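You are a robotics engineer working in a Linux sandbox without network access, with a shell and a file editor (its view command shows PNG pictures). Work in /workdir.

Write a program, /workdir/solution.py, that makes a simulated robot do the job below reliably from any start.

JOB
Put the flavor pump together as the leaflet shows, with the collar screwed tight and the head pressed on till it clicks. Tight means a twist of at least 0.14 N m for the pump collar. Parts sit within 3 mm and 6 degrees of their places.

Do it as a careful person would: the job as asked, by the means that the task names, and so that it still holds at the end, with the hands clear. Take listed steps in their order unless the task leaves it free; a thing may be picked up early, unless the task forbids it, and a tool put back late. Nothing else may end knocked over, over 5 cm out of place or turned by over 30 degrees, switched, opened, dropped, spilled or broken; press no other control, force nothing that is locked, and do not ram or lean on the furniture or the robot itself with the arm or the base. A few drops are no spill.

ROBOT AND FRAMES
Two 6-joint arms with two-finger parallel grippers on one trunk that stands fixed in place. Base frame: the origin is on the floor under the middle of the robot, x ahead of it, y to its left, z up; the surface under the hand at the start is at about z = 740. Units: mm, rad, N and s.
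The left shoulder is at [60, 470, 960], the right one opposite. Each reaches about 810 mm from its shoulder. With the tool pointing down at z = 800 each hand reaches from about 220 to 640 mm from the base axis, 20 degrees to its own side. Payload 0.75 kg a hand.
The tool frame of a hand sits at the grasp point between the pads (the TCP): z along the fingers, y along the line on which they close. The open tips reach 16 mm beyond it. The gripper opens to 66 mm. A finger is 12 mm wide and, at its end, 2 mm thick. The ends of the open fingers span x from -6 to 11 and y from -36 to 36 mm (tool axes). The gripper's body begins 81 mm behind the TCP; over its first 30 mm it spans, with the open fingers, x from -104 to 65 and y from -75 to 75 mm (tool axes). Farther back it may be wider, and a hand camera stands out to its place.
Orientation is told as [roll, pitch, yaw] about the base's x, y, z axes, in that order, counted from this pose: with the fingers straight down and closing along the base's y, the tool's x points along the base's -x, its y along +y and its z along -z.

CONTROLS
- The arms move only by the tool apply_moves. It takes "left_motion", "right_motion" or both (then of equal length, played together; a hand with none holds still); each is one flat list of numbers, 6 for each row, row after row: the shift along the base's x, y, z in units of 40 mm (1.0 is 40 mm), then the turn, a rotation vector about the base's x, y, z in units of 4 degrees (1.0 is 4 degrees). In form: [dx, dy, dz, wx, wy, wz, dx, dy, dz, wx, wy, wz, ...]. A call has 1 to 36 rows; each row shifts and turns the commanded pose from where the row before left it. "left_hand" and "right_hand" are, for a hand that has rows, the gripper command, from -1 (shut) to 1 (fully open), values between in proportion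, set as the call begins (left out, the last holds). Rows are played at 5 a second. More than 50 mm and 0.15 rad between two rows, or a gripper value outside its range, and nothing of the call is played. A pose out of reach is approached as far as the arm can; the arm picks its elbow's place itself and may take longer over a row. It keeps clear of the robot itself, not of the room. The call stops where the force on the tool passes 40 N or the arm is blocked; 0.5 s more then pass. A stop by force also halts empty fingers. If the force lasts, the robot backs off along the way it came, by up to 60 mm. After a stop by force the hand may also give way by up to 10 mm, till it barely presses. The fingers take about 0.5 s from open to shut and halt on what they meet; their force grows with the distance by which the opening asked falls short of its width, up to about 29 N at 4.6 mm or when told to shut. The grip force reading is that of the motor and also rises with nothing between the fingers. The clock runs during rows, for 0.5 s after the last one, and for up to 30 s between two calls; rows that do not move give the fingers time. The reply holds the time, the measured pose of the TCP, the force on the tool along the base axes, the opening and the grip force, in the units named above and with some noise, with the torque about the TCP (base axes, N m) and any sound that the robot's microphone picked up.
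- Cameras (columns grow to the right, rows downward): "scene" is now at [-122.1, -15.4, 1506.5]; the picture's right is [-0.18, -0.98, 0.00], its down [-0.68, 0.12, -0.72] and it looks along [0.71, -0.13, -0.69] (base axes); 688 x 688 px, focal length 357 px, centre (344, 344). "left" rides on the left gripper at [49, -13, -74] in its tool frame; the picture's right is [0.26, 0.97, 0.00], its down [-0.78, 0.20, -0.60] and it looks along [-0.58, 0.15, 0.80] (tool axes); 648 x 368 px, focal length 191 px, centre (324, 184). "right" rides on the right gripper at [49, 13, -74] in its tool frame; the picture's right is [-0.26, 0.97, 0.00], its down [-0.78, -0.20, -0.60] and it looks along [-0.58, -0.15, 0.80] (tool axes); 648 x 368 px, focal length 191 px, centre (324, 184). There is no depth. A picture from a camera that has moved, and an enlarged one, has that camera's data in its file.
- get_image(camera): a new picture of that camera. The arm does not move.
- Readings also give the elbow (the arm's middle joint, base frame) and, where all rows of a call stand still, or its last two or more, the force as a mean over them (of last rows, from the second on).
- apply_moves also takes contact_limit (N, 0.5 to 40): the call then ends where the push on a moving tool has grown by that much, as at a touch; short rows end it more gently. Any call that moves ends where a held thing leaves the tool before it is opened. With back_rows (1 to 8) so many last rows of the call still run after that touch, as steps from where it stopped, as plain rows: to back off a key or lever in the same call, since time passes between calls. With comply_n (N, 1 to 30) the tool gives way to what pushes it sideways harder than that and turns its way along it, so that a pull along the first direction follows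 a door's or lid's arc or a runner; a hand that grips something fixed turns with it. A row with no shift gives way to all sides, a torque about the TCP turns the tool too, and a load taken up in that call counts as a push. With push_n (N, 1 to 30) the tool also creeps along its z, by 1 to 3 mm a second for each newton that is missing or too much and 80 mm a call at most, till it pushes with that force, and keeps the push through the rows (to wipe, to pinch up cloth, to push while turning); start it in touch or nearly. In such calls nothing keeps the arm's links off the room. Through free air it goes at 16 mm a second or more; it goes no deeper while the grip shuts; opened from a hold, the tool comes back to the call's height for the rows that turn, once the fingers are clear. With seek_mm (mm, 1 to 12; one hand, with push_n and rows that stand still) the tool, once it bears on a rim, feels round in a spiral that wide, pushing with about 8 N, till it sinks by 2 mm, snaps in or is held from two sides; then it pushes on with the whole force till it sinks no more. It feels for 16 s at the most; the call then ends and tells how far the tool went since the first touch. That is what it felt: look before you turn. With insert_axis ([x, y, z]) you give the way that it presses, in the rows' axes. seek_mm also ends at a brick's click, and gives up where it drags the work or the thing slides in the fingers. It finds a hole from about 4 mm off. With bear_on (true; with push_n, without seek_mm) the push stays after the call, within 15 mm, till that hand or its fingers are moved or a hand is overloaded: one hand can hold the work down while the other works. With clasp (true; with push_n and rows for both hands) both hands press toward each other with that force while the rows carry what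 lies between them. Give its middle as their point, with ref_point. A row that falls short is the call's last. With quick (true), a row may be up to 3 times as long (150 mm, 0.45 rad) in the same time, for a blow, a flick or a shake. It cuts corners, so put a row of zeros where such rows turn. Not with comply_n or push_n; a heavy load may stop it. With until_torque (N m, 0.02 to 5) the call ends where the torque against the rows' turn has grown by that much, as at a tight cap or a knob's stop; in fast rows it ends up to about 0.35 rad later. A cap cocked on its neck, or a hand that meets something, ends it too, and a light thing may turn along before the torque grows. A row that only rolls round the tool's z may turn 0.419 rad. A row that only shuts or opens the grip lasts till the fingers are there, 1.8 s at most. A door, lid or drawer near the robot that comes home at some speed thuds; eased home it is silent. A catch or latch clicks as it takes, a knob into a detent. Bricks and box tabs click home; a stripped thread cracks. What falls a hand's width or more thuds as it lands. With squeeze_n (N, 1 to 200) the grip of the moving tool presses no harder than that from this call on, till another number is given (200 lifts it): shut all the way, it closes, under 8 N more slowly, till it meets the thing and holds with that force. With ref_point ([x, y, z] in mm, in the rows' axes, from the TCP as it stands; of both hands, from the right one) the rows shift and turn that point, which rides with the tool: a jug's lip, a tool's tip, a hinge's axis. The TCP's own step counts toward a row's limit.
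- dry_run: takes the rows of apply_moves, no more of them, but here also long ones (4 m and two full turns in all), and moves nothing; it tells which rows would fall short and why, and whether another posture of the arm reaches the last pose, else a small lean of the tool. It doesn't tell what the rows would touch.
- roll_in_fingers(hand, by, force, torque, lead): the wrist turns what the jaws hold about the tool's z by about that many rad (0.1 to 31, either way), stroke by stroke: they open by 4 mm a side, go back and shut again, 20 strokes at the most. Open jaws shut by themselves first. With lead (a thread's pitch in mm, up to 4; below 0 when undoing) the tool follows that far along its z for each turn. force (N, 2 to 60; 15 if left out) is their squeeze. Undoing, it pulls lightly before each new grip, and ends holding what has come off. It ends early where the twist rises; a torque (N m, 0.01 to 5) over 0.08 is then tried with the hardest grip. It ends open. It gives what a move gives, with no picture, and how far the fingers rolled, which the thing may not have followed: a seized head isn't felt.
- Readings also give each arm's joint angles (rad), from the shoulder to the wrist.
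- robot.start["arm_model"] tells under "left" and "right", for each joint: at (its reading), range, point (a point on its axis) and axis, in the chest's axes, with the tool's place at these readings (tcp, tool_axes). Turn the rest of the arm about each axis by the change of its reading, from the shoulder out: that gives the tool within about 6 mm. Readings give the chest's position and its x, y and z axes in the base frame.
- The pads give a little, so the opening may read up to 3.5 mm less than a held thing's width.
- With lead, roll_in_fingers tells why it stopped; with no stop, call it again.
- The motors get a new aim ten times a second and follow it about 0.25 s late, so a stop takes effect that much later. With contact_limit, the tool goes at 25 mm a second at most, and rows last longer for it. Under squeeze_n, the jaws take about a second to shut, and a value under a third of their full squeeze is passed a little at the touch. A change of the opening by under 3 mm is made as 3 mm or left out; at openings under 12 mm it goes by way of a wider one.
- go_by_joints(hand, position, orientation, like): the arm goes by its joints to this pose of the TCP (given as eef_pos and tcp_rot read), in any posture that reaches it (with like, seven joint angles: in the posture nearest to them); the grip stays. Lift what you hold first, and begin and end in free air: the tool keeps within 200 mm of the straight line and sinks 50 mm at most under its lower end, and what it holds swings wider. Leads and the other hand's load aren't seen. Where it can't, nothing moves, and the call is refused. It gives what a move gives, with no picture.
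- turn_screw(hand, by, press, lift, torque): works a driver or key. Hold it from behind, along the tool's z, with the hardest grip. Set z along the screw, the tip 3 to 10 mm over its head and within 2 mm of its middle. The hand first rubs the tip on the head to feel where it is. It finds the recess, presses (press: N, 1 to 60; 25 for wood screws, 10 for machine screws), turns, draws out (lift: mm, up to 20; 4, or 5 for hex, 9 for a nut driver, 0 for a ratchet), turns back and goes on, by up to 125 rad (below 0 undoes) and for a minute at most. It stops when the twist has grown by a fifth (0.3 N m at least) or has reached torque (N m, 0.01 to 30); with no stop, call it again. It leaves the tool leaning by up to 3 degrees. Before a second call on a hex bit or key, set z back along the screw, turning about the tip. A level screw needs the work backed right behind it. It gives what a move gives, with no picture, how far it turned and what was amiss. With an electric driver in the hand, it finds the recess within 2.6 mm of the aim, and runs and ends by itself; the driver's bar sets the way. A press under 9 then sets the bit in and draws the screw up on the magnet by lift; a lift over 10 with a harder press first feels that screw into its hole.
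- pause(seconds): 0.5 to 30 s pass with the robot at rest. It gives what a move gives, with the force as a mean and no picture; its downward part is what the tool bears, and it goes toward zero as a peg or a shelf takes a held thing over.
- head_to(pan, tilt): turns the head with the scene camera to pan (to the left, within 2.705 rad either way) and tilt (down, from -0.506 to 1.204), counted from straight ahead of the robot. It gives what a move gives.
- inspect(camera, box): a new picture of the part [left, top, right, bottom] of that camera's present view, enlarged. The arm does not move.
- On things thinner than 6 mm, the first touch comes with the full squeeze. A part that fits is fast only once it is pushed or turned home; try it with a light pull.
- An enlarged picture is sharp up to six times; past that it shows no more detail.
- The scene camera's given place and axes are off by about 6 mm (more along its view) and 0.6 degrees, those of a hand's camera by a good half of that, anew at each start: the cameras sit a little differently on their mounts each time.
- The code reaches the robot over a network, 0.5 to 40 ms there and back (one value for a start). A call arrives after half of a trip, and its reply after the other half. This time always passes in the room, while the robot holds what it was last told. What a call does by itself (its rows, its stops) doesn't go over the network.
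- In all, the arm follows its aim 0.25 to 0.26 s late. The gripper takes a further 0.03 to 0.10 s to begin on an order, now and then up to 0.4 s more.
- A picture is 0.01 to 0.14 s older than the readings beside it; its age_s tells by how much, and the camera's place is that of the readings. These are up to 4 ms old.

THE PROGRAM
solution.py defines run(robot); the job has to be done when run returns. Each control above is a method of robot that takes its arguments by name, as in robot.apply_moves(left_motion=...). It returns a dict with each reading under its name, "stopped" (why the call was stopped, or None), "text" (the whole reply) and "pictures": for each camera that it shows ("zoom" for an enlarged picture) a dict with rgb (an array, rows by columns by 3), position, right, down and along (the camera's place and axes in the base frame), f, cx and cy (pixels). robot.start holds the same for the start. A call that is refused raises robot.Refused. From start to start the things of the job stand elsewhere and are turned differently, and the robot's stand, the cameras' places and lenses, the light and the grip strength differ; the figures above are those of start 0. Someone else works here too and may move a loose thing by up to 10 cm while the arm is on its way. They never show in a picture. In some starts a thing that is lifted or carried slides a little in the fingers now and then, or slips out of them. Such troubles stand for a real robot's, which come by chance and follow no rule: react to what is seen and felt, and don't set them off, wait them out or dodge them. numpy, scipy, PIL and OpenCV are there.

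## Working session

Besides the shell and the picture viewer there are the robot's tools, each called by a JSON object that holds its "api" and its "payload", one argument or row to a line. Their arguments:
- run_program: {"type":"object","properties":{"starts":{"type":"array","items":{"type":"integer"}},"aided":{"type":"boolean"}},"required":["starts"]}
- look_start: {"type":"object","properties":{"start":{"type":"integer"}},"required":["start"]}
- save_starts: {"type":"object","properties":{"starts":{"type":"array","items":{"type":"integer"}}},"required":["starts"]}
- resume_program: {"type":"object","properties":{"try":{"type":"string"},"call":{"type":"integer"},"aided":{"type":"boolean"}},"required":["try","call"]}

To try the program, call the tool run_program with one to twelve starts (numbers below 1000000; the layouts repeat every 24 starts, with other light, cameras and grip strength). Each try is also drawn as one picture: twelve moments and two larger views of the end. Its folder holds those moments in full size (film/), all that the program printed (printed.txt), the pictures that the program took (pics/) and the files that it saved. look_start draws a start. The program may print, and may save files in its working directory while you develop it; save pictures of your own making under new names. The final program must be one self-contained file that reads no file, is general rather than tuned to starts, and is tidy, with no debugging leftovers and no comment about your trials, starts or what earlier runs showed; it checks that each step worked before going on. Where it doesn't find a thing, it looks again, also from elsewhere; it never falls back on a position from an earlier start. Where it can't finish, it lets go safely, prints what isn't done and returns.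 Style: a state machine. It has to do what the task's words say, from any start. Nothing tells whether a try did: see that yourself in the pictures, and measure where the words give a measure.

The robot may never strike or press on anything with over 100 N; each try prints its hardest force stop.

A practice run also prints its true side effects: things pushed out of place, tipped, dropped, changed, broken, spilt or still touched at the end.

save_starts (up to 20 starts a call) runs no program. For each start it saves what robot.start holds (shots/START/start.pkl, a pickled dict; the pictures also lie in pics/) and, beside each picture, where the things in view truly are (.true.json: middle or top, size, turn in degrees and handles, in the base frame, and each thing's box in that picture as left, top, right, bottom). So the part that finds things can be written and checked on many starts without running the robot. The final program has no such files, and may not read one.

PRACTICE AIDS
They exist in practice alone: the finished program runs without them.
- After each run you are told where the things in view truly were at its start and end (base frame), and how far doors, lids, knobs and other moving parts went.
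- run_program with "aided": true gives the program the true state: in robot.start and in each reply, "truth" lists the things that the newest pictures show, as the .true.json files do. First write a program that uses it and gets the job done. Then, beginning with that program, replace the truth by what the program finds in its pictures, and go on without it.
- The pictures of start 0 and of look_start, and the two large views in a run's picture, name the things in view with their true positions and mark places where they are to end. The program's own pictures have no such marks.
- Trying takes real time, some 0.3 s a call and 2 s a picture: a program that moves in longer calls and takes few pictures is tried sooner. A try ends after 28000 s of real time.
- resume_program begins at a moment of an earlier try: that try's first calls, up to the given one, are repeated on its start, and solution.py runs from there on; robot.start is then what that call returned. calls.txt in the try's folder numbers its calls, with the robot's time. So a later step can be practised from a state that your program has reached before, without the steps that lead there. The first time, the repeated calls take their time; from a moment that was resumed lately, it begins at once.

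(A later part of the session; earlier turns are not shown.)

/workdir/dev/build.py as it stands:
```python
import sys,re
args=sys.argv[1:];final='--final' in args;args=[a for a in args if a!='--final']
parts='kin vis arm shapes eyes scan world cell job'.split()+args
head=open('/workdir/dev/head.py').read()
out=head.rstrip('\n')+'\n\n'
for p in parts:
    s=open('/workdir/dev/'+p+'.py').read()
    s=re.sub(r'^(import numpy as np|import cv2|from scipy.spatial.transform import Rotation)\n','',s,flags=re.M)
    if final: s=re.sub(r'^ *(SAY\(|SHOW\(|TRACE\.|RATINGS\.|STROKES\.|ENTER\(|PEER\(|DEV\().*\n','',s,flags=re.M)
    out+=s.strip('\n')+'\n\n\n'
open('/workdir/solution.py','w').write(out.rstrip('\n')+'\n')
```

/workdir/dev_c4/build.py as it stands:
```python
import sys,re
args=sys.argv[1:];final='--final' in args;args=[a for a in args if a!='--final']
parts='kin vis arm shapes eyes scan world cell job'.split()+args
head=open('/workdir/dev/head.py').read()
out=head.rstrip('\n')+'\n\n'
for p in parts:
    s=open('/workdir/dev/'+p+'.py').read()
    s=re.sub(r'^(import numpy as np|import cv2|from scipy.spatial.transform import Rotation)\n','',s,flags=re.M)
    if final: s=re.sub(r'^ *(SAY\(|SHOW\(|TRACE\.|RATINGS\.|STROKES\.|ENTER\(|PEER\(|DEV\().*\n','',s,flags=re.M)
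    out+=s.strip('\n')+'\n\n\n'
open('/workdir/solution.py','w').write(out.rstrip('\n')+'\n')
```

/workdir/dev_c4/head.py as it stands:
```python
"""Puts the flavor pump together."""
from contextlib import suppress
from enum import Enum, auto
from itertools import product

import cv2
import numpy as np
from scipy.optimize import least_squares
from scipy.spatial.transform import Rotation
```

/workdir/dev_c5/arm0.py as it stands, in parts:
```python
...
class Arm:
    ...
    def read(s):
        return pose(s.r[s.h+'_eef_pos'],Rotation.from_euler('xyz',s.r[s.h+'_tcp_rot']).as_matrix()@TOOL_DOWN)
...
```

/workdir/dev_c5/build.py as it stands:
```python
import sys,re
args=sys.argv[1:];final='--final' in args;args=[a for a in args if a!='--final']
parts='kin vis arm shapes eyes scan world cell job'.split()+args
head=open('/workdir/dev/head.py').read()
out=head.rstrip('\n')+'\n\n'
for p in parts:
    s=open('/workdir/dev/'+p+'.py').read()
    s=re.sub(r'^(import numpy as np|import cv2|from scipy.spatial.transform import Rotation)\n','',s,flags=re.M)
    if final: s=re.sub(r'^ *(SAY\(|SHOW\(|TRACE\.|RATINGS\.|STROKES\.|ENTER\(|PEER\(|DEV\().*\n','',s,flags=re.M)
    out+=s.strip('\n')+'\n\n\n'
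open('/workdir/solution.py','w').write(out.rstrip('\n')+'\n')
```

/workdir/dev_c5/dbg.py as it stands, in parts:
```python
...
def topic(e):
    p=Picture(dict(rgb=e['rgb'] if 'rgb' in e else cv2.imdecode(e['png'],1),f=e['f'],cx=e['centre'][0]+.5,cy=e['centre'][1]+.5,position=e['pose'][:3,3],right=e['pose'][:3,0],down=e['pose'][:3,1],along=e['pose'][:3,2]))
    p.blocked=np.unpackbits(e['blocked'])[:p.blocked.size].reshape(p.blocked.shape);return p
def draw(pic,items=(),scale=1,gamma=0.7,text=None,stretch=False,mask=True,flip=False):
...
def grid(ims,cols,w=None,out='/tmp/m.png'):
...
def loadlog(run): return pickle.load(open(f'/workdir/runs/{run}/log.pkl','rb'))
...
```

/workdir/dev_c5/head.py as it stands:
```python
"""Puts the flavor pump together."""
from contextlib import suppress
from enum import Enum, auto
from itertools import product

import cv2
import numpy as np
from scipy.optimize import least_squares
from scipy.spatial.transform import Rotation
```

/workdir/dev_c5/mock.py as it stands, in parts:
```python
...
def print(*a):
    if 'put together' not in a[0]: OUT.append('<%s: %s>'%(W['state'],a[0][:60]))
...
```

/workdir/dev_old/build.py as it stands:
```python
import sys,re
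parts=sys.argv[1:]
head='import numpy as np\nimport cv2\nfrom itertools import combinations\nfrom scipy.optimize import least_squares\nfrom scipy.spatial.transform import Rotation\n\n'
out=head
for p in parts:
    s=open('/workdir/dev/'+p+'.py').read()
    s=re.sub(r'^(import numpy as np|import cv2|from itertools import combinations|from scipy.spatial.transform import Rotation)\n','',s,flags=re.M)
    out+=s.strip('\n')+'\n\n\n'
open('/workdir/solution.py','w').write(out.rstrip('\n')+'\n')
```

```bash
cd /workdir
cp -r dev dev_c5; for s in 48 49 50 52 55 57; do echo "== $s"; grep -v "^\s*$" runs/027_start$s/say.txt | cut -c1-170 | grep -iv "gripped\|^.*ENTER" | head -70; done
```

```text
== 48
CALIBRATE jar call 2 t 1 cpu 0
  calibrated 8 [0.52 0.3  0.71 0.71 0.67 0.98 0.45 1.04] [  9.97 -13.96] 1.24
PICK jar call 31 t 68 cpu 10
  plan left 5.75 50.0 
    0 jar [0.5] [-1.5 -0.2  1.4 -0.3 -0.7  0. ]
    1 jar [0.5  0.44] [-0.3 -0.1  0.6  0.1 -0.7  0.5]
  drop jar 0.32 [617.96 115.89 859.93] 66.58
   truth jar [552.0, 172.0, 796.0] [737.0, 855.0] -103.0 64 @ 72
PICK barrel call 72 t 130 cpu 11
  plan right 6.01 55.0 
    2 block [0.92] [-0.4  2.2  1.3  0.1 -0.1  0.3]
    3 barrel [0.66] [-0.  -0.7  1.8  0.3 -0.2  0. ]
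    4 barrel [0.66 0.62] [ 0.4 -0.2 -0.3  0.2 -0.3  0. ]
  drop barrel 0.05 [ 559.52 -224.06  881.6 ] 86.59
   truth barrel [565.0, -218.0, 801.0] [746.0, 856.0] -60.0 0 @ 109
PICK ball call 109 t 178 cpu 13
  plan right 6.08 25.0 
    5 block [0.92] [-0.7 -1.4  2.   0.3 -0.2 -0. ]
    6 ball [0.79] [ 0.3  0.4 -0.1  0.  -0.   0. ]
    7 ball [0.79 0.83] [-0.1 -0.1  0.3  0.  -0.  -0. ]
  drop ball 0.49 [ 633.3  -225.38  868.3 ] 122.54
   heard: thud call 150
   truth ball [641.0, -218.0, 746.0] [739.0, 753.0] -55.0 9 @ 155
PICK spring call 156 t 236 cpu 14
  plan right 5.94 45.0 
    8 block [0.3] [-2.1  5.6 -1.   0.3 -0.1  1.3]
setback the drying block isn't where it was
   truth spring [607.0, -246.0, 781.0] [762.0, 800.0] -72.0 0 @ 172
PICK plunger call 172 t 260 cpu 16
  found drying block 1.8 [ 607.92 -272.5   740.  ] -74.24
  plan right 5.8 50.0 
    9 block [0.83] [-0.1  0.7  2.9  0.2 -0.2  0.2]
    10 plunger [0.76] [-1.1 -0.2  0.8  0.1 -0.3  0. ]
    11 plunger [0.76 0.74] [-0.1 -0.5  0.   0.2 -0.4  0. ]
  drop plunger 0.42 [ 604.91 -211.39  861.87] 83.83
   truth plunger [684.0, -114.0, 747.0] [733.0, 762.0] 27.0 94 @ 214
PICK collar call 214 t 317 cpu 19
  plan left 7.48 50.0 
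    12 collar [0.19] [ 5.1  2.6  2.7 -0.9  0.1 -0. ]
setback the collar isn't where it was
   truth collar [499.0, 206.0, 757.0] [740.0, 775.0] -109.0 0 @ 227
PICK dose ring call 227 t 340 cpu 19
  plan right 7.08 45.0 
    13 ring [0.87] [ 0.7  0.4  1.5  0.  -0.1  0. ]
    14 ring [0.87 0.86] [ 0.  -0.1  0.3  0.1 -0.2  0. ]
  drop dose ring 0.26 [441.48 -70.81 795.76] 46.64
   truth dose ring [441.0, -81.0, 747.0] [740.0, 754.0] 97.0 180 @ 265
PICK cup call 265 t 393 cpu 21
  plan left 2.45 35.0 
    15 cup [0.68] [-1.9 -1.3  2.4  0.3 -0.1  0. ]
    16 cup [0.69 0.76] [ 0.2 -0.   0.4  0.1 -0.3 -0. ]
  drop cup 0.4 [474.14 108.51 825.6 ] 57.85
   truth cup [432.0, 175.0, 761.0] [727.0, 796.0] -138.0 85 @ 307
PICK head call 307 t 451 cpu 22
  plan right 7.17 50.0 
    17 head [0.77] [-0.3  2.9  1.7  0.  -0.1  0.2]
    18 head [0.78 0.76] [ 0.4 -0.8  0.6 -0.1 -0.2  0.2]
  drop head 0.11 [ 396.08 -288.26  795.57] 36.16
   truth head [401.0, -318.0, 754.0] [740.0, 768.0] -11.0 0 @ 338
SURVEY jar call 431 t 693 cpu 24
== 49
CALIBRATE jar call 2 t 1 cpu 0
  calibrated 8 [0.17 0.3  0.26 0.26 0.43 0.36 0.64 0.45] [  3.39 -10.8 ] 1.55
PICK jar call 31 t 70 cpu 10
  plan left 7.35 50.0 
    0 jar [0.61] [-2.2 -0.2  0.2  0.2 -0.3  1.2]
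    1 jar [0.62 0.54] [0.5 0.6 0.  0.1 0.2 0.1]
  drop jar 0.05 [574.98 114.14 832.22] 38.92
   truth jar [501.0, 136.0, 768.0] [740.0, 796.0] -127.0 90 @ 71
PICK barrel call 71 t 132 cpu 11
  plan right 1.9 40.0 
    2 block [0.89] [-0.5  1.4  1.8 -0.   0.  -0.2]
    3 barrel [0.74] [ 0.3 -0.2  0.3 -0.1 -0.2  0. ]
    4 barrel [0.73 0.7 ] [ 0.1 -0.  -0.1 -0.  -0.3  0. ]
  drop barrel 0.14 [ 567.19 -192.64  845.62] 50.52
   truth barrel [432.0, -271.0, 754.0] [727.0, 780.0] 164.0 86 @ 118
PICK ball call 118 t 189 cpu 13
  plan right 4.51 25.0 
    5 block [0.91] [ 1.6 -0.6  1.1  0.1 -0.1  0.3]
    6 ball [0.79] [ 0.4  0.3 -0.2  0.  -0.  -0. ]
    7 ball [0.8  0.82] [ 0.1 -0.  -0.1 -0.  -0.  -0. ]
  drop ball 0.17 [ 639.83 -305.69  855.65] 109.75
   truth ball [641.0, -308.0, 780.0] [774.0, 786.0] -59.0 3 @ 177
PICK spring call 177 t 255 cpu 15
  plan right 1.79 35.0 
    8 block [0.77] [-0.6  0.1 -0.5  0.   0.1 -0.1]
    9 spring [0.56] [ 1.2  0.1 -2.4  0.3  0.3  0. ]
    10 spring [0.55 0.42] [ 0.9 -0.2 -0.8  0.   0.3 -0. ]
  drop spring 0.46 [ 579.39 -166.    849.66] 90.53
   truth spring [434.0, -164.0, 759.0] [740.0, 778.0] -130.0 0 @ 225
PICK plunger call 225 t 315 cpu 16
  plan right 1.69 35.0 
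    11 block [0.87] [ 0.4  0.6  0.1 -0.  -0.   0. ]
    12 plunger [0.87] [-0.1  0.1  0.  -0.  -0.2 -0. ]
    13 plunger [0.87 0.81] [-0.2 -0.1 -0.1 -0.  -0.2 -0. ]
  drop plunger 0.48 [ 592.44 -180.7   870.37] 93.08
   truth plunger [670.0, -139.0, 747.0] [733.0, 761.0] -60.0 94 @ 274
PICK collar call 274 t 374 cpu 18
  plan left 11.03 50.0 
    14 collar [0.12] [ 3.4 11.5 -3.1 -0.1 -0.2  0. ]
setback the collar isn't where it was
   truth collar [559.0, 247.0, 757.0] [740.0, 774.0] -143.0 0 @ 288
PICK dose ring call 288 t 398 cpu 19
  plan right 3.23 35.0 
    15 ring [0.88] [ 2.9 -0.6  1.6 -0.1 -0.   0. ]
    16 ring [0.88 0.9 ] [-0.   0.1 -0.  -0.  -0.1  0. ]
  drop dose ring 0.4 [ 423.35 -105.85  824.86] 75.91
   truth dose ring [413.0, -170.0, 747.0] [740.0, 754.0] 123.0 180 @ 318
PICK cup call 318 t 445 cpu 20
  plan left 2.15 30.0 
    17 cup [0.08] [14.2  2.   3.5  0.1  0.1  0. ]
setback the cup isn't where it was
   truth cup [470.0, 86.0, 766.0] [740.0, 792.0] -72.0 0 @ 329
PICK head call 329 t 464 cpu 21
  plan right 3.92 40.0 
    18 head [0.53] [-0.2  1.5  1.5  0.  -0.1  0.3]
    19 head [0.52 0.51] [ 0.3 -0.3  0.2 -0.1 -0.2  0.3]
  drop head 0.25 [ 435.63 -252.86  811.49] 43.04
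   truth head [420.0, -230.0, 751.0] [726.0, 776.0] -64.0 82 @ 360
SURVEY jar call 452 t 705 cpu 24
== 50
CALIBRATE jar call 2 t 1 cpu 0
  calibrated 8 [0.45 0.37 0.24 0.35 0.21 0.79 0.51 0.24] [16.24 -8.79] 1.59
PICK jar call 31 t 69 cpu 10
  plan left 4.64 45.0 [  0.   0.   1. 340.   0. 740.]
    0 jar [0.44] [-1.8 -1.8  0.8  0.   0.3 -2.2]
    1 jar [0.42 0.42] [-0.9  0.1  0.4  0.1  0.1  0.8]
  drop jar 0.24 [587.16  96.71 844.32] 45.94
   truth jar [529.0, 186.0, 777.0] [738.0, 817.0] -145.0 90 @ 70
PICK barrel call 70 t 132 cpu 14
  plan right 2.23 40.0 
    2 block [0.83] [-0.4  0.8  0.7  0.1  0.1  0.3]
    3 barrel [0.69] [ 0.2 -0.1  0.8  0.1  0.  -0. ]
    4 barrel [0.69 0.65] [-0.1 -0.1 -0.2  0.1  0.  -0. ]
  drop barrel 0.44 [ 596.83 -156.45  869.69] 74.62
   truth barrel [598.0, -150.0, 795.0] [740.0, 850.0] -83.0 0 @ 112
PICK ball call 112 t 184 cpu 15
  plan right 3.15 15.0 
    5 block [0.83] [-0.6 -0.  -0.1  0.  -0.   0.4]
    6 ball [0.73] [ 0.6  0.3 -0.2  0.  -0.  -0. ]
    7 ball [0.72 0.75] [-0.1  0.2  0.2  0.  -0.   0. ]
  drop ball 0.33 [ 602.84 -308.37  894.89] 149.28
   heard: thud call 149
   truth ball [944.0, -592.0, 746.0] [738.0, 754.0] 176.0 140 @ 155
PICK spring call 155 t 234 cpu 17
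  plan right 2.2 40.0 
    8 block [0.88] [-0.2  0.5 -0.1 -0.   0.3  0.1]
    9 spring [0.56] [ 1.4 -0.7 -2.1  0.2  0.2 -0. ]
    10 spring [0.57 0.45] [ 0.6 -0.1  0.4 -0.   0.   0. ]
  drop spring 0.25 [ 597.58 -227.37  823.2 ] 63.81
   truth spring [495.0, -260.0, 749.0] [738.0, 759.0] -73.0 90 @ 201
PICK plunger call 201 t 293 cpu 19
  plan right 2.22 40.0 
    11 block [0.91] [ 0.1 -0.1 -0.1  0.   0.1 -0.1]
    12 plunger [0.82] [-0.1 -0.1  1.2 -0.1 -0.   0. ]
    13 plunger [0.82 0.8 ] [ 0.2 -0.  -0.2 -0.1 -0.   0. ]
  drop plunger 0.27 [ 593.78 -256.85  845.84] 68.23
   truth plunger [723.0, -246.0, 747.0] [734.0, 760.0] 2.0 94 @ 248
PICK collar call 248 t 353 cpu 21
  plan left 0.33 20.0 [  0.   0.   1. 340.   0. 740.]
    14 collar [0.73] [-1.7 -1.5  2.  -0.  -0.  -0. ]
    15 collar [0.74 0.71] [ 0.   0.1  0.1  0.1 -0.2 -0. ]
  drop collar 0.24 [460.58 103.97 829.87] 72.46
   truth collar [455.0, 110.0, 757.0] [740.0, 774.0] -108.0 0 @ 288
PICK dose ring call 288 t 406 cpu 25
  plan right 3.38 40.0 
    16 ring [0.85] [-0.   0.6  2.   0.3  0.3 -0. ]
    17 ring [0.85 0.85] [-0.2  0.1  0.4  0.3  0.3  0. ]
  drop dose ring 0.17 [ 387.53 -102.52  792.57] 44.17
   truth dose ring [372.0, -77.0, 750.0] [736.0, 765.0] -41.0 90 @ 317
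PICK cup call 317 t 453 cpu 26
  plan right 1.46 30.0 
    18 cup [0.63] [-1.2 -0.9  4.   0.3 -0.1 -0. ]
    19 cup [0.62 0.76] [-0.1 -0.3  0.1  0.3 -0.1 -0. ]
  drop cup 0.1 [395.14  60.85 822.94] 56.89
   truth cup [362.0, 25.0, 766.0] [740.0, 792.0] -64.0 0 @ 362
PICK head call 362 t 510 cpu 27
  plan right 3.88 40.0 
    20 head [0.74] [ 0.6  0.5  0.4 -0.  -0.   0.6]
    21 head [0.68 0.68] [ 0.9  0.   0.2 -0.1 -0.   2. ]
  drop head 0.49 [ 521.68 -267.11  839.08] 69.21
   truth head [484.0, -303.0, 754.0] [740.0, 768.0] -61.0 0 @ 393
SURVEY jar call 480 t 745 cpu 29
== 52
CALIBRATE jar call 2 t 1 cpu 0
  calibrated 8 [0.91 0.55 0.76 0.56 0.5  0.78 0.42 0.34] [2.7  8.58] 1.96
PICK jar call 31 t 70 cpu 11
  plan left 3.15 40.0 
    0 jar [0.47] [-1.4 -0.3  0.   0.   0.3  0.9]
    1 jar [0.46 0.5 ] [-0.3  0.1  0.3  0.2  0.3 -0.1]
  drop jar 0.25 [613.61 128.59 847.11] 53.0
   truth jar [533.0, 153.0, 777.0] [738.0, 817.0] -108.0 90 @ 72
PICK barrel call 72 t 129 cpu 12
  plan right 4.16 45.0 
    2 block [0.9] [ 0.1  1.9  0.3  0.  -0.   0.1]
    3 barrel [0.65] [-0.   0.   1.1  0.2 -0.3  0. ]
    4 barrel [0.65 0.6 ] [-0.1  0.2 -0.4  0.2 -0.3  0. ]
  drop barrel 0.27 [ 606.65 -176.47  854.23] 59.15
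   truth barrel [635.0, -109.0, 754.0] [727.0, 780.0] -6.0 86 @ 117
PICK ball call 117 t 186 cpu 13
  plan right 3.51 10.0 
    5 block [0.79] [ 0.1  0.2  0.7 -0.  -0.3  0.4]
    6 ball [0.67] [ 0.4  0.2 -0.2  0.  -0.   0. ]
    7 ball [0.63 0.83] [-0.5 -0.2  0.8  0.  -0.  -0. ]
  drop ball 0.08 [ 572.4  -367.59  830.82] 85.92
   truth ball [571.0, -369.0, 776.0] [768.0, 784.0] -155.0 15 @ 162
PICK spring call 164 t 238 cpu 15
  plan right 3.92 45.0 
    8 block [0.89] [-0.5 -0.1  0.  -0.  -0.1 -0.3]
    9 spring [0.59] [ 0.8 -0.7 -2.   0.1  0.  -0. ]
    10 spring [0.59 0.49] [ 0.8 -0.1 -0.2 -0.  -0.1 -0. ]
  drop spring 0.12 [ 603.62 -261.07  822.78] 63.74
   truth spring [600.0, -261.0, 793.0] [774.0, 812.0] -104.0 0 @ 197
PICK plunger call 197 t 286 cpu 17
  plan right 4.11 45.0 
    11 block [0.91] [ 0.1 -0.3 -0.8 -0.1  0.  -0.1]
    12 plunger [0.77] [-0.7 -0.5  1.8  0.5 -0.2  0. ]
    13 plunger [0.79 0.74] [-0.2 -0.2  0.   0.7 -0.4  0. ]
  drop plunger 0.4 [ 583.36 -223.4   842.4 ] 64.47
   truth plunger [589.0, -176.0, 747.0] [734.0, 761.0] 10.0 94 @ 241
PICK collar call 241 t 344 cpu 19
  plan left 4.82 45.0 
    14 collar [0.81] [-1.7  0.1  1.8  0.2 -0.1 -0. ]
    15 collar [0.81 0.79] [-0.   0.1  0.1  0.2 -0.2 -0. ]
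  drop collar 0.13 [505.2  239.76 801.88] 44.1
   truth collar [500.0, 251.0, 757.0] [740.0, 774.0] -69.0 0 @ 274
PICK dose ring call 274 t 393 cpu 20
  plan right 5.04 45.0 
    16 ring [0.79] [-1.9  4.9  1.5 -0.  -0.1 -0. ]
    17 ring [0.79 0.8 ] [-0.2  0.   0.   0.  -0.1 -0. ]
  drop dose ring 0.41 [567.45 -94.8  839.6 ] 91.98
   truth dose ring [560.0, -124.0, 747.0] [740.0, 754.0] -168.0 0 @ 317
PICK cup call 317 t 455 cpu 21
  plan left 2.83 35.0 
    18 cup [0.7] [-3.  -2.3  1.6  0.1  0.3 -0. ]
    19 cup [0.71 0.73] [ 0.2 -0.3  0.8  0.2  0.3 -0. ]
  drop cup 0.07 [433.9  160.31 806.34] 40.46
   truth cup [373.0, 167.0, 761.0] [731.0, 792.0] -98.0 85 @ 355
PICK head call 355 t 510 cpu 22
  plan right 6.34 50.0 
    20 head [0.75] [ 0.5  0.6  0.4 -0.  -0.   0.4]
    21 head [0.75 0.73] [-0.1 -0.6  0.3 -0.2 -0.1  0.1]
  drop head 0.27 [ 405.07 -229.16  804.9 ] 43.31
   truth head [403.0, -276.0, 754.0] [740.0, 768.0] -10.0 0 @ 385
SURVEY jar call 478 t 753 cpu 24
== 55
CALIBRATE jar call 2 t 1 cpu 0
  calibrated 8 [0.76 0.6  0.29 0.36 0.67 0.4  0.54 0.45] [10.84  8.55] 1.54
PICK jar call 31 t 69 cpu 10
  plan left 5.2 50.0 
    0 jar [0.54] [-0.6 -1.8  0.8  0.  -0.1 -1.3]
    1 jar [0.54 0.39] [-0.5  0.4  0.2 -0.1 -0.1  0.2]
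  drop jar 0.02 [562.77  98.52 825.28] 32.24
   truth jar [560.0, 95.0, 792.0] [740.0, 845.0] -94.0 0 @ 72
PICK barrel call 72 t 134 cpu 11
  plan right 2.68 40.0 
    2 block [0.89] [-2.   0.2  2.2 -0.1 -0.2 -0.2]
    3 barrel [0.65] [-0.1  0.3  0.1 -0.  -0.4  0. ]
    4 barrel [0.64 0.61] [-0.   0.1 -0.1  0.  -0.4  0. ]
  drop barrel 0.04 [ 571.08 -223.95  841.65] 46.62
   truth barrel [565.0, -228.0, 801.0] [746.0, 856.0] -78.0 0 @ 120
PICK ball call 120 t 191 cpu 13
  plan right 3.77 20.0 
    5 block [0.81] [-1.1  1.4  0.1  0.1 -0.3  0.6]
    6 ball [0.69] [ 0.2  0.4  0.   0.  -0.   0. ]
    7 ball [0.68 0.75] [-0.  -0.1  0.1 -0.  -0.  -0. ]
  drop ball 0.15 [ 616.11 -354.94  850.55] 104.92
   truth ball [641.0, -529.0, 746.0] [737.0, 755.0] 72.0 150 @ 166
PICK spring call 168 t 247 cpu 15
  plan right 2.72 40.0 
    8 block [0.31] [-2.2  3.  -2.3  0.2 -0.1  1.4]
setback the drying block isn't where it was
   truth spring [589.0, -264.0, 781.0] [762.0, 800.0] -79.0 0 @ 182
PICK plunger call 182 t 269 cpu 16
  found drying block 1.56 [ 601.51 -279.12  740.  ] -77.47
  plan right 2.42 40.0 
    9 block [0.78] [-2.  -0.1  1.6  0.  -0.3 -0.2]
    10 plunger [0.74] [ 0.2 -0.5  0.8  0.1 -0.3  0. ]
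    11 plunger [0.74 0.72] [-0.  -0.1  0.3  0.2 -0.5  0. ]
  drop plunger 0.26 [ 598.62 -259.81  880.63] 103.27
   truth plunger [630.0, -203.0, 747.0] [733.0, 762.0] -18.0 94 @ 226
PICK collar call 226 t 326 cpu 19
  plan left 6.71 50.0 
    12 collar [0.78] [-0.1  0.9  2.6  0.1 -0.  -0. ]
    13 collar [0.78 0.78] [ 0.1 -0.2 -0.2  0.1  0.  -0. ]
  drop collar 0.14 [477.86  88.5  796.54] 37.14
   truth collar [465.0, 108.0, 757.0] [740.0, 774.0] -87.0 0 @ 260
PICK dose ring call 260 t 377 cpu 21
  plan right 3.31 40.0 
    14 ring [0.87] [-0.1  0.2  1.6  0.1 -0.2 -0. ]
    15 ring [0.87 0.87] [-0.1 -0.1  0.3  0.1 -0.3 -0. ]
  drop dose ring 0.35 [ 490.37 -130.46  812.34] 63.32
   truth dose ring [458.0, -163.0, 747.0] [740.0, 754.0] -130.0 0 @ 268
PICK cup call 290 t 424 cpu 22
  plan right 1.78 35.0 
    16 cup [0.56] [ 0.3  0.1  1.3  0.1 -0.3  0. ]
    17 cup [0.57 0.66] [-0.4 -0.4  0.8  0.  -0.3  0. ]
  drop cup 0.37 [411.38  50.68 826.87] 60.15
   truth cup [386.0, 80.0, 766.0] [740.0, 792.0] -83.0 0 @ 268
PICK head call 331 t 481 cpu 23
  plan right 4.26 45.0 
    18 head [0.79] [-0.7  0.9  1.4 -0.1 -0.2  0.3]
    19 head [0.79 0.78] [ 0.1 -0.1  0.3 -0.3 -0.2  0.2]
  drop head 0.09 [ 380.26 -298.76  795.25] 38.5
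   truth head [365.0, -308.0, 754.0] [740.0, 768.0] -22.0 0 @ 268
SURVEY jar call 454 t 724 cpu 25
== 57
CALIBRATE jar call 2 t 1 cpu 0
  calibrated 8 [0.17 0.29 0.49 0.29 0.5  0.73 0.52 0.37] [13.56 12.87] 1.44
PICK jar call 31 t 70 cpu 9
  plan right 5.48 45.0 
    0 jar [0.55] [-4.  -2.6  1.7  0.2  0.2  0.3]
    1 jar [0.55 0.51] [-0.4  0.5  0.3  0.3  0.2 -0. ]
  drop jar 0.22 [485.78  52.29 854.7 ] 60.66
   truth jar [430.0, -31.0, 768.0] [740.0, 796.0] 74.0 90 @ 75
PICK barrel call 75 t 135 cpu 10
  plan right 5.06 50.0 
    2 block [0.76] [1.8 2.2 1.  0.  0.  0.5]
    3 barrel [0.74] [-0.1 -0.3  0.9  0.  -0.2 -0. ]
    4 barrel [0.74 0.68] [ 0.2  0.6 -0.3  0.1 -0.2  0. ]
  drop barrel 0.35 [ 576.08 -149.25  854.89] 59.75
   truth barrel [643.0, -148.0, 754.0] [727.0, 780.0] -79.0 86 @ 120
PICK ball call 120 t 193 cpu 12
  plan right 4.37 10.0 
    5 block [0.83] [ 2.6 -1.4 -0.1  0.1 -0.1 -0.1]
    6 ball [0.76] [ 0.4  0.3 -0.4  0.  -0.  -0. ]
    7 ball [0.74 0.8 ] [-0.4  0.2  0.2  0.   0.   0. ]
  drop ball 0.16 [ 595.21 -318.53  850.29] 105.67
   truth ball [594.0, -327.0, 780.0] [773.0, 787.0] -82.0 4 @ 165
PICK spring call 166 t 246 cpu 14
  plan right 5.04 45.0 
    8 block [0.79] [-0.7 -0.1  0.1  0.2 -0.1  0.7]
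    9 spring [0.52] [ 1.  -1.  -1.7  0.5  0.2  0. ]
    10 spring [0.52 0.44] [ 0.2 -0.1 -0.   0.5 -0.1  0. ]
  drop spring 0.36 [ 576.96 -185.55  817.4 ] 57.4
   truth spring [486.0, -213.0, 749.0] [737.0, 761.0] 134.0 90 @ 201
PICK plunger call 201 t 295 cpu 15
  plan right 4.83 50.0 
    11 block [0.81] [-0.8 -0.9 -0.2  0.  -0.1  0.7]
    12 plunger [0.77] [-0.2 -0.1  0.7  0.  -0.2 -0. ]
    13 plunger [0.77 0.76] [ 0.3  0.3 -0.2  0.  -0.3 -0. ]
  drop plunger 0.06 [ 578.75 -289.06  837.29] 60.24
   truth plunger [578.0, -298.0, 800.0] [763.0, 837.0] -81.0 0 @ 233
PICK collar call 233 t 341 cpu 17
  plan left 2.35 30.0 [  0.   0.   1. 340. 120. 740.]
    14 collar [0.81] [-3.8 -0.3  1.3 -0.2  0.2 -0. ]
    15 collar [0.81 0.81] [-0.1  0.1 -0.1 -0.3  0.1 -0. ]
  drop collar 0.15 [534.14  94.73 790.91] 32.23
   truth collar [508.0, 99.0, 757.0] [740.0, 774.0] -118.0 0 @ 283
PICK dose ring call 283 t 405 cpu 22
  plan right 6.3 45.0 
    16 ring [0.86] [ 0.7 -0.1  1.6  0.2 -0.2  0. ]
    17 ring [0.86 0.85] [-0.   0.4  0.   0.2 -0.1 -0. ]
  drop dose ring 0.03 [ 468.63 -149.32  796.14] 49.03
   truth dose ring [460.0, -177.0, 747.0] [740.0, 754.0] -164.0 0 @ 313
PICK cup call 313 t 452 cpu 23
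  plan right 1.26 30.0 
    18 cup [0.14] [10.1 -8.   1.4 -0.1 -0.4 -0. ]
setback the cup isn't where it was
   truth cup [351.0, 48.0, 766.0] [740.0, 792.0] -108.0 0 @ 324
PICK head call 324 t 472 cpu 24
  plan right 9.38 50.0 
    19 head [0.75] [ 4.6  0.7  0.5 -0.   0.1  0.7]
    20 head [0.75 0.7 ] [-0.1  0.   0.  -0.1  0.2  0.1]
  drop head 0.46 [ 531.44 -280.92  838.59] 60.46
   truth head [383.0, -349.0, 754.0] [740.0, 768.0] -125.0 180 @ 352
SURVEY jar call 441 t 702 cpu 26
```

```bash
cd /workdir/dev; cat > /tmp/a.py <<'E'
exec(open('/workdir/dev/dbg.py').read())
for s in (48,49,50,52,55,57):
    L=loadlog(f'027_start{s}')['log']
    print(s,[(e['tag'][:2],e.get('call'),e.get('name','')) for e in L if e['tag'] in('overview','close')][-34:])
L=loadlog('027_start50')['log'];ov=[e for e in L if e['tag']=='overview']
grid([draw(topic(e)) for e in ov[-3:]][::-1],3,620)
E
python3 /tmp/a.py | cut -c1-900; ls ../runs/027_start50; ls ../runs/027_start50/ck
```

```text
48 [('ov', 265, ''), ('ov', 305, ''), ('ov', 306, ''), ('ov', 307, ''), ('ov', 336, ''), ('ov', 337, ''), ('ov', 338, ''), ('cl', None, 'jar'), ('cl', None, 'jar'), ('cl', None, 'barrel'), ('cl', None, 'barrel'), ('cl', None, 'ball'), ('cl', None, 'ball'), ('cl', None, 'spring'), ('cl', None, 'spring'), ('cl', None, 'plunger'), ('cl', None, 'plunger'), ('cl', None, 'collar'), ('cl', None, 'collar'), ('cl', None, 'dose ring'), ('cl', None, 'dose ring'), ('cl', None, 'cup'), ('cl', None, 'cup'), ('cl', None, 'head'), ('cl', None, 'head'), ('ov', 410, ''), ('ov', 413, ''), ('ov', 416, ''), ('ov', 421, ''), ('ov', 424, ''), ('ov', 427, ''), ('ov', 429, ''), ('ov', 430, ''), ('ov', 431, '')]
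49 [('ov', 318, ''), ('ov', 327, ''), ('ov', 328, ''), ('ov', 329, ''), ('ov', 358, ''), ('ov', 359, ''), ('ov', 360, ''), ('cl', None, 'jar'), ('cl', None, 'jar'), ('cl', None, 'barrel'), ('cl', None, 'barrel'), ('cl', None, 'ball'), ('cl', None, 'ball'), ('cl', None, 'spring'), ('cl', None, 'spring'), ('cl', None, 'plunger'), ('cl', None, 'plunger'), ('cl', None, 'collar'), ('cl', None, 'collar'), ('cl', None, 'dose ring'), ('cl', None, 'dose ring'), ('cl', None, 'cup'), ('cl', None, 'cup'), ('cl', None, 'head'), ('cl', None, 'head'), ('ov', 431, ''), ('ov', 434, ''), ('ov', 437, ''), ('ov', 442, ''), ('ov', 445, ''), ('ov', 448, ''), ('ov', 450, ''), ('ov', 451, ''), ('ov', 452, '')]
50 [('ov', 315, ''), ('ov', 316, ''), ('ov', 317, ''), ('ov', 360, ''), ('ov', 361, ''), ('ov', 362, ''), ('ov', 391, ''), ('ov', 392, ''), ('ov', 393, ''), ('cl', None, 'jar'), ('cl', None, 'jar'), ('cl', None, 'barrel'), ('cl', None, 'barrel'), ('cl', None, 'spring'), ('cl', None, 'spring'), ('cl', None, 'plunger'), ('cl', None, 'plunger'), ('cl', None, 'collar'), ('cl', None, 'collar'), ('cl', None, 'dose ring'), ('cl', None, 'dose ring'), ('cl', None, 'cup'), ('cl', None, 'cup'), ('cl', None, 'head'), ('cl', None, 'head'), ('ov', 459, ''), ('ov', 462, ''), ('ov', 465, ''), ('ov', 470, ''), ('ov', 473, ''), ('ov', 476, ''), ('ov', 478, ''), ('ov', 479, ''), ('ov', 480, '')]
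52 [('ov', 317, ''), ('ov', 353, ''), ('ov', 354, ''), ('ov', 355, ''), ('ov', 383, ''), ('ov', 384, ''), ('ov', 385, ''), ('cl', None, 'jar'), ('cl', None, 'jar'), ('cl', None, 'barrel'), ('cl', None, 'barrel'), ('cl', None, 'ball'), ('cl', None, 'ball'), ('cl', None, 'spring'), ('cl', None, 'spring'), ('cl', None, 'plunger'), ('cl', None, 'plunger'), ('cl', None, 'collar'), ('cl', None, 'collar'), ('cl', None, 'dose ring'), ('cl', None, 'dose ring'), ('cl', None, 'cup'), ('cl', None, 'cup'), ('cl', None, 'head'), ('cl', None, 'head'), ('ov', 457, ''), ('ov', 460, ''), ('ov', 463, ''), ('ov', 468, ''), ('ov', 471, ''), ('ov', 474, ''), ('ov', 476, ''), ('ov', 477, ''), ('ov', 478, '')]
55 [('ov', 290, ''), ('ov', 329, ''), ('ov', 330, ''), ('ov', 331, ''), ('ov', 359, ''), ('ov', 360, ''), ('ov', 361, ''), ('cl', None, 'jar'), ('cl', None, 'jar'), ('cl', None, 'barrel'), ('cl', None, 'barrel'), ('cl', None, 'ball'), ('cl', None, 'ball'), ('cl', None, 'spring'), ('cl', None, 'spring'), ('cl', None, 'plunger'), ('cl', None, 'plunger'), ('cl', None, 'collar'), ('cl', None, 'collar'), ('cl', None, 'dose ring'), ('cl', None, 'dose ring'), ('cl', None, 'cup'), ('cl', None, 'cup'), ('cl', None, 'head'), ('cl', None, 'head'), ('ov', 433, ''), ('ov', 436, ''), ('ov', 439, ''), ('ov', 444, ''), ('ov', 447, ''), ('ov', 450, ''), ('ov', 452, ''), ('ov', 453, ''), ('ov', 454, '')]
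57 [('ov', 313, ''), ('ov', 322, ''), ('ov', 323, ''), ('ov', 324, ''), ('ov', 350, ''), ('ov', 351, ''), ('ov', 352, ''), ('cl', None, 'jar'), ('cl', None, 'jar'), ('cl', None, 'barrel'), ('cl', None, 'barrel'), ('cl', None, 'ball'), ('cl', None, 'ball'), ('cl', None, 'spring'), ('cl', None, 'spring'), ('cl', None, 'plunger'), ('cl', None, 'plunger'), ('cl', None, 'collar'), ('cl', None, 'collar'), ('cl', None, 'dose ring'), ('cl', None, 'dose ring'), ('cl', None, 'cup'), ('cl', None, 'cup'), ('cl', None, 'head'), ('cl', None, 'head'), ('ov', 420, ''), ('ov', 423, ''), ('ov', 426, ''), ('ov', 431, ''), ('ov', 434, ''), ('ov', 437, ''), ('ov', 439, ''), ('ov', 440, ''), ('ov', 441, '')]
calls.txt
ck
film
film.png
log.pkl
pics
printed.txt
say.txt
solution.py
start.pkl
v
112.pkl
155.pkl
2.pkl
201.pkl
248.pkl
288.pkl
31.pkl
317.pkl
362.pkl
480.pkl
70.pkl
```

View /tmp/m.png

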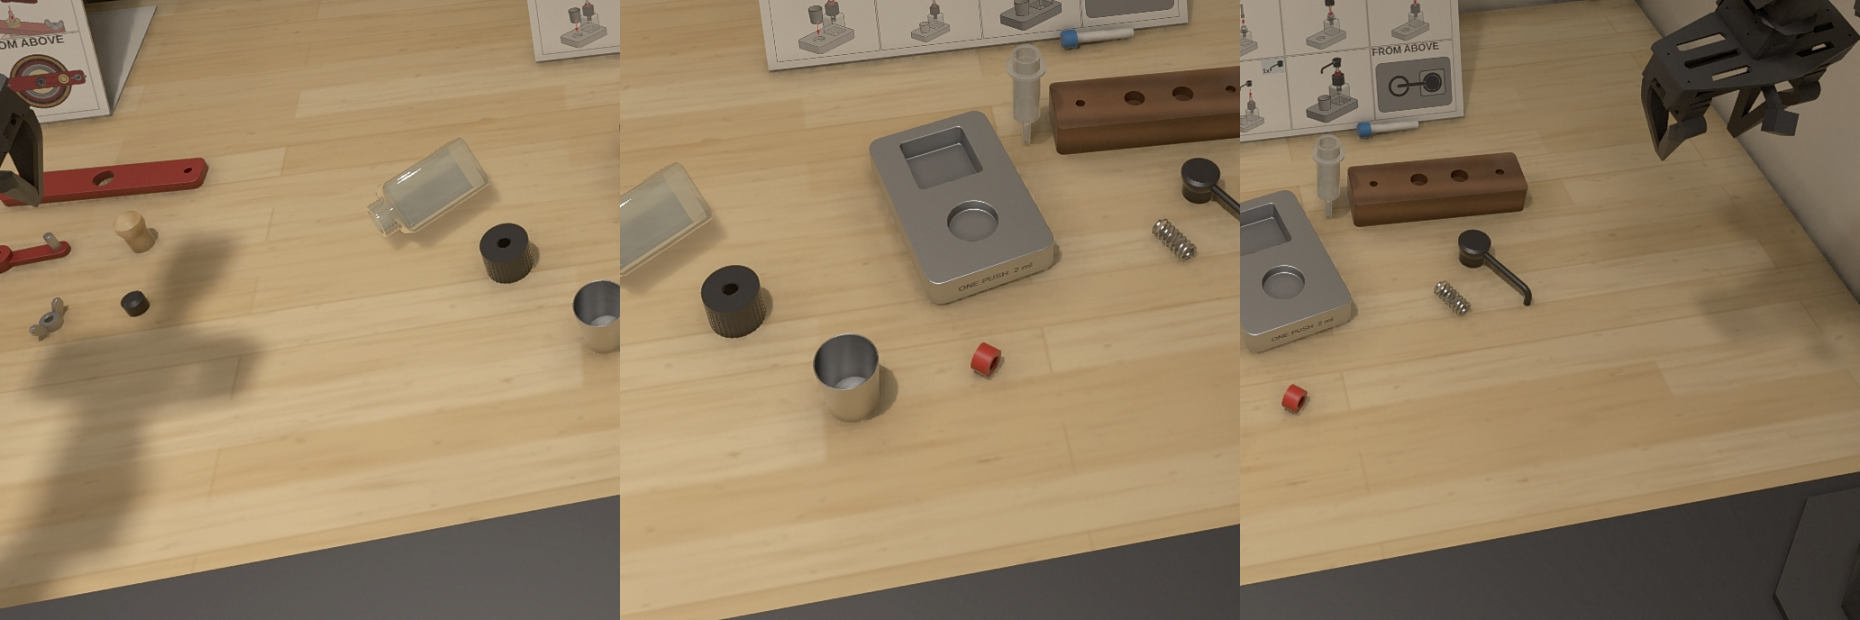

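```bash
cd /workdir/dev; cat > /tmp/a.py <<'E'
exec(open('/workdir/dev/dbg.py').read())
ims=[]
for s,n in ((50,'jar'),(48,'jar'),(49,'head'),(57,'head'),(52,'jar'),(49,'plunger')):
    L=loadlog(f'027_start{s}')['log']
    for e in L:
        if e['tag']=='close' and e['name']==n: ims.append(draw(topic(e),flip=True,text=f'{s} {n}'))
grid(ims,4,460)
E
python3 /tmp/a.py
```

```text
(no output)
```

View /tmp/m.png

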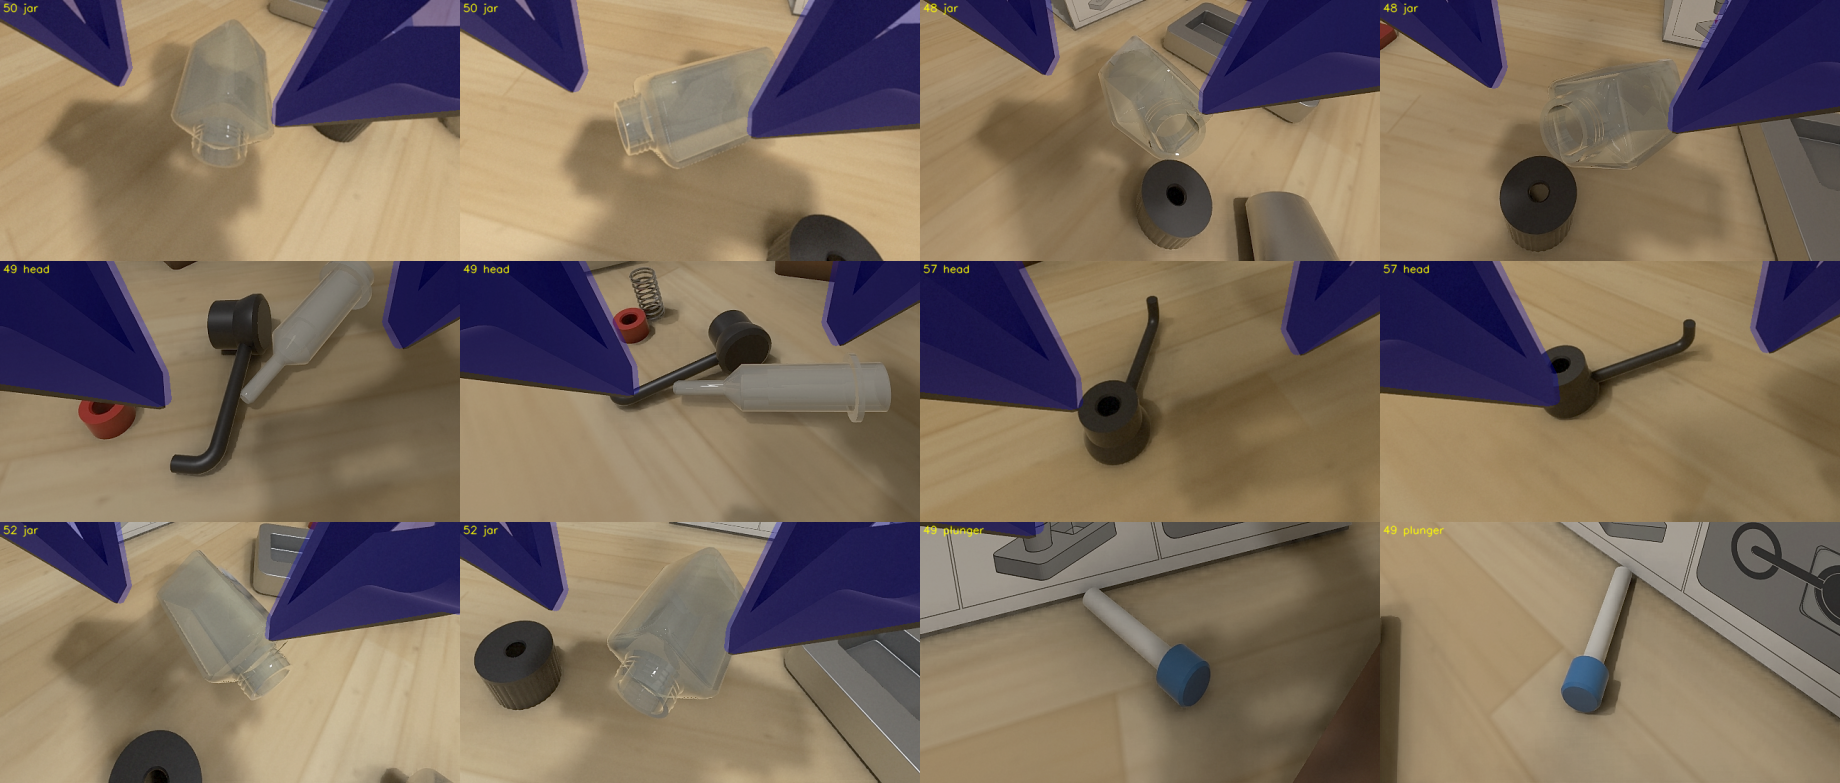

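```bash
cd /workdir/dev; python3 build.py xdev; python3 -c "import ast;ast.parse(open('/workdir/solution.py').read())"
```

```text
(no output)
```

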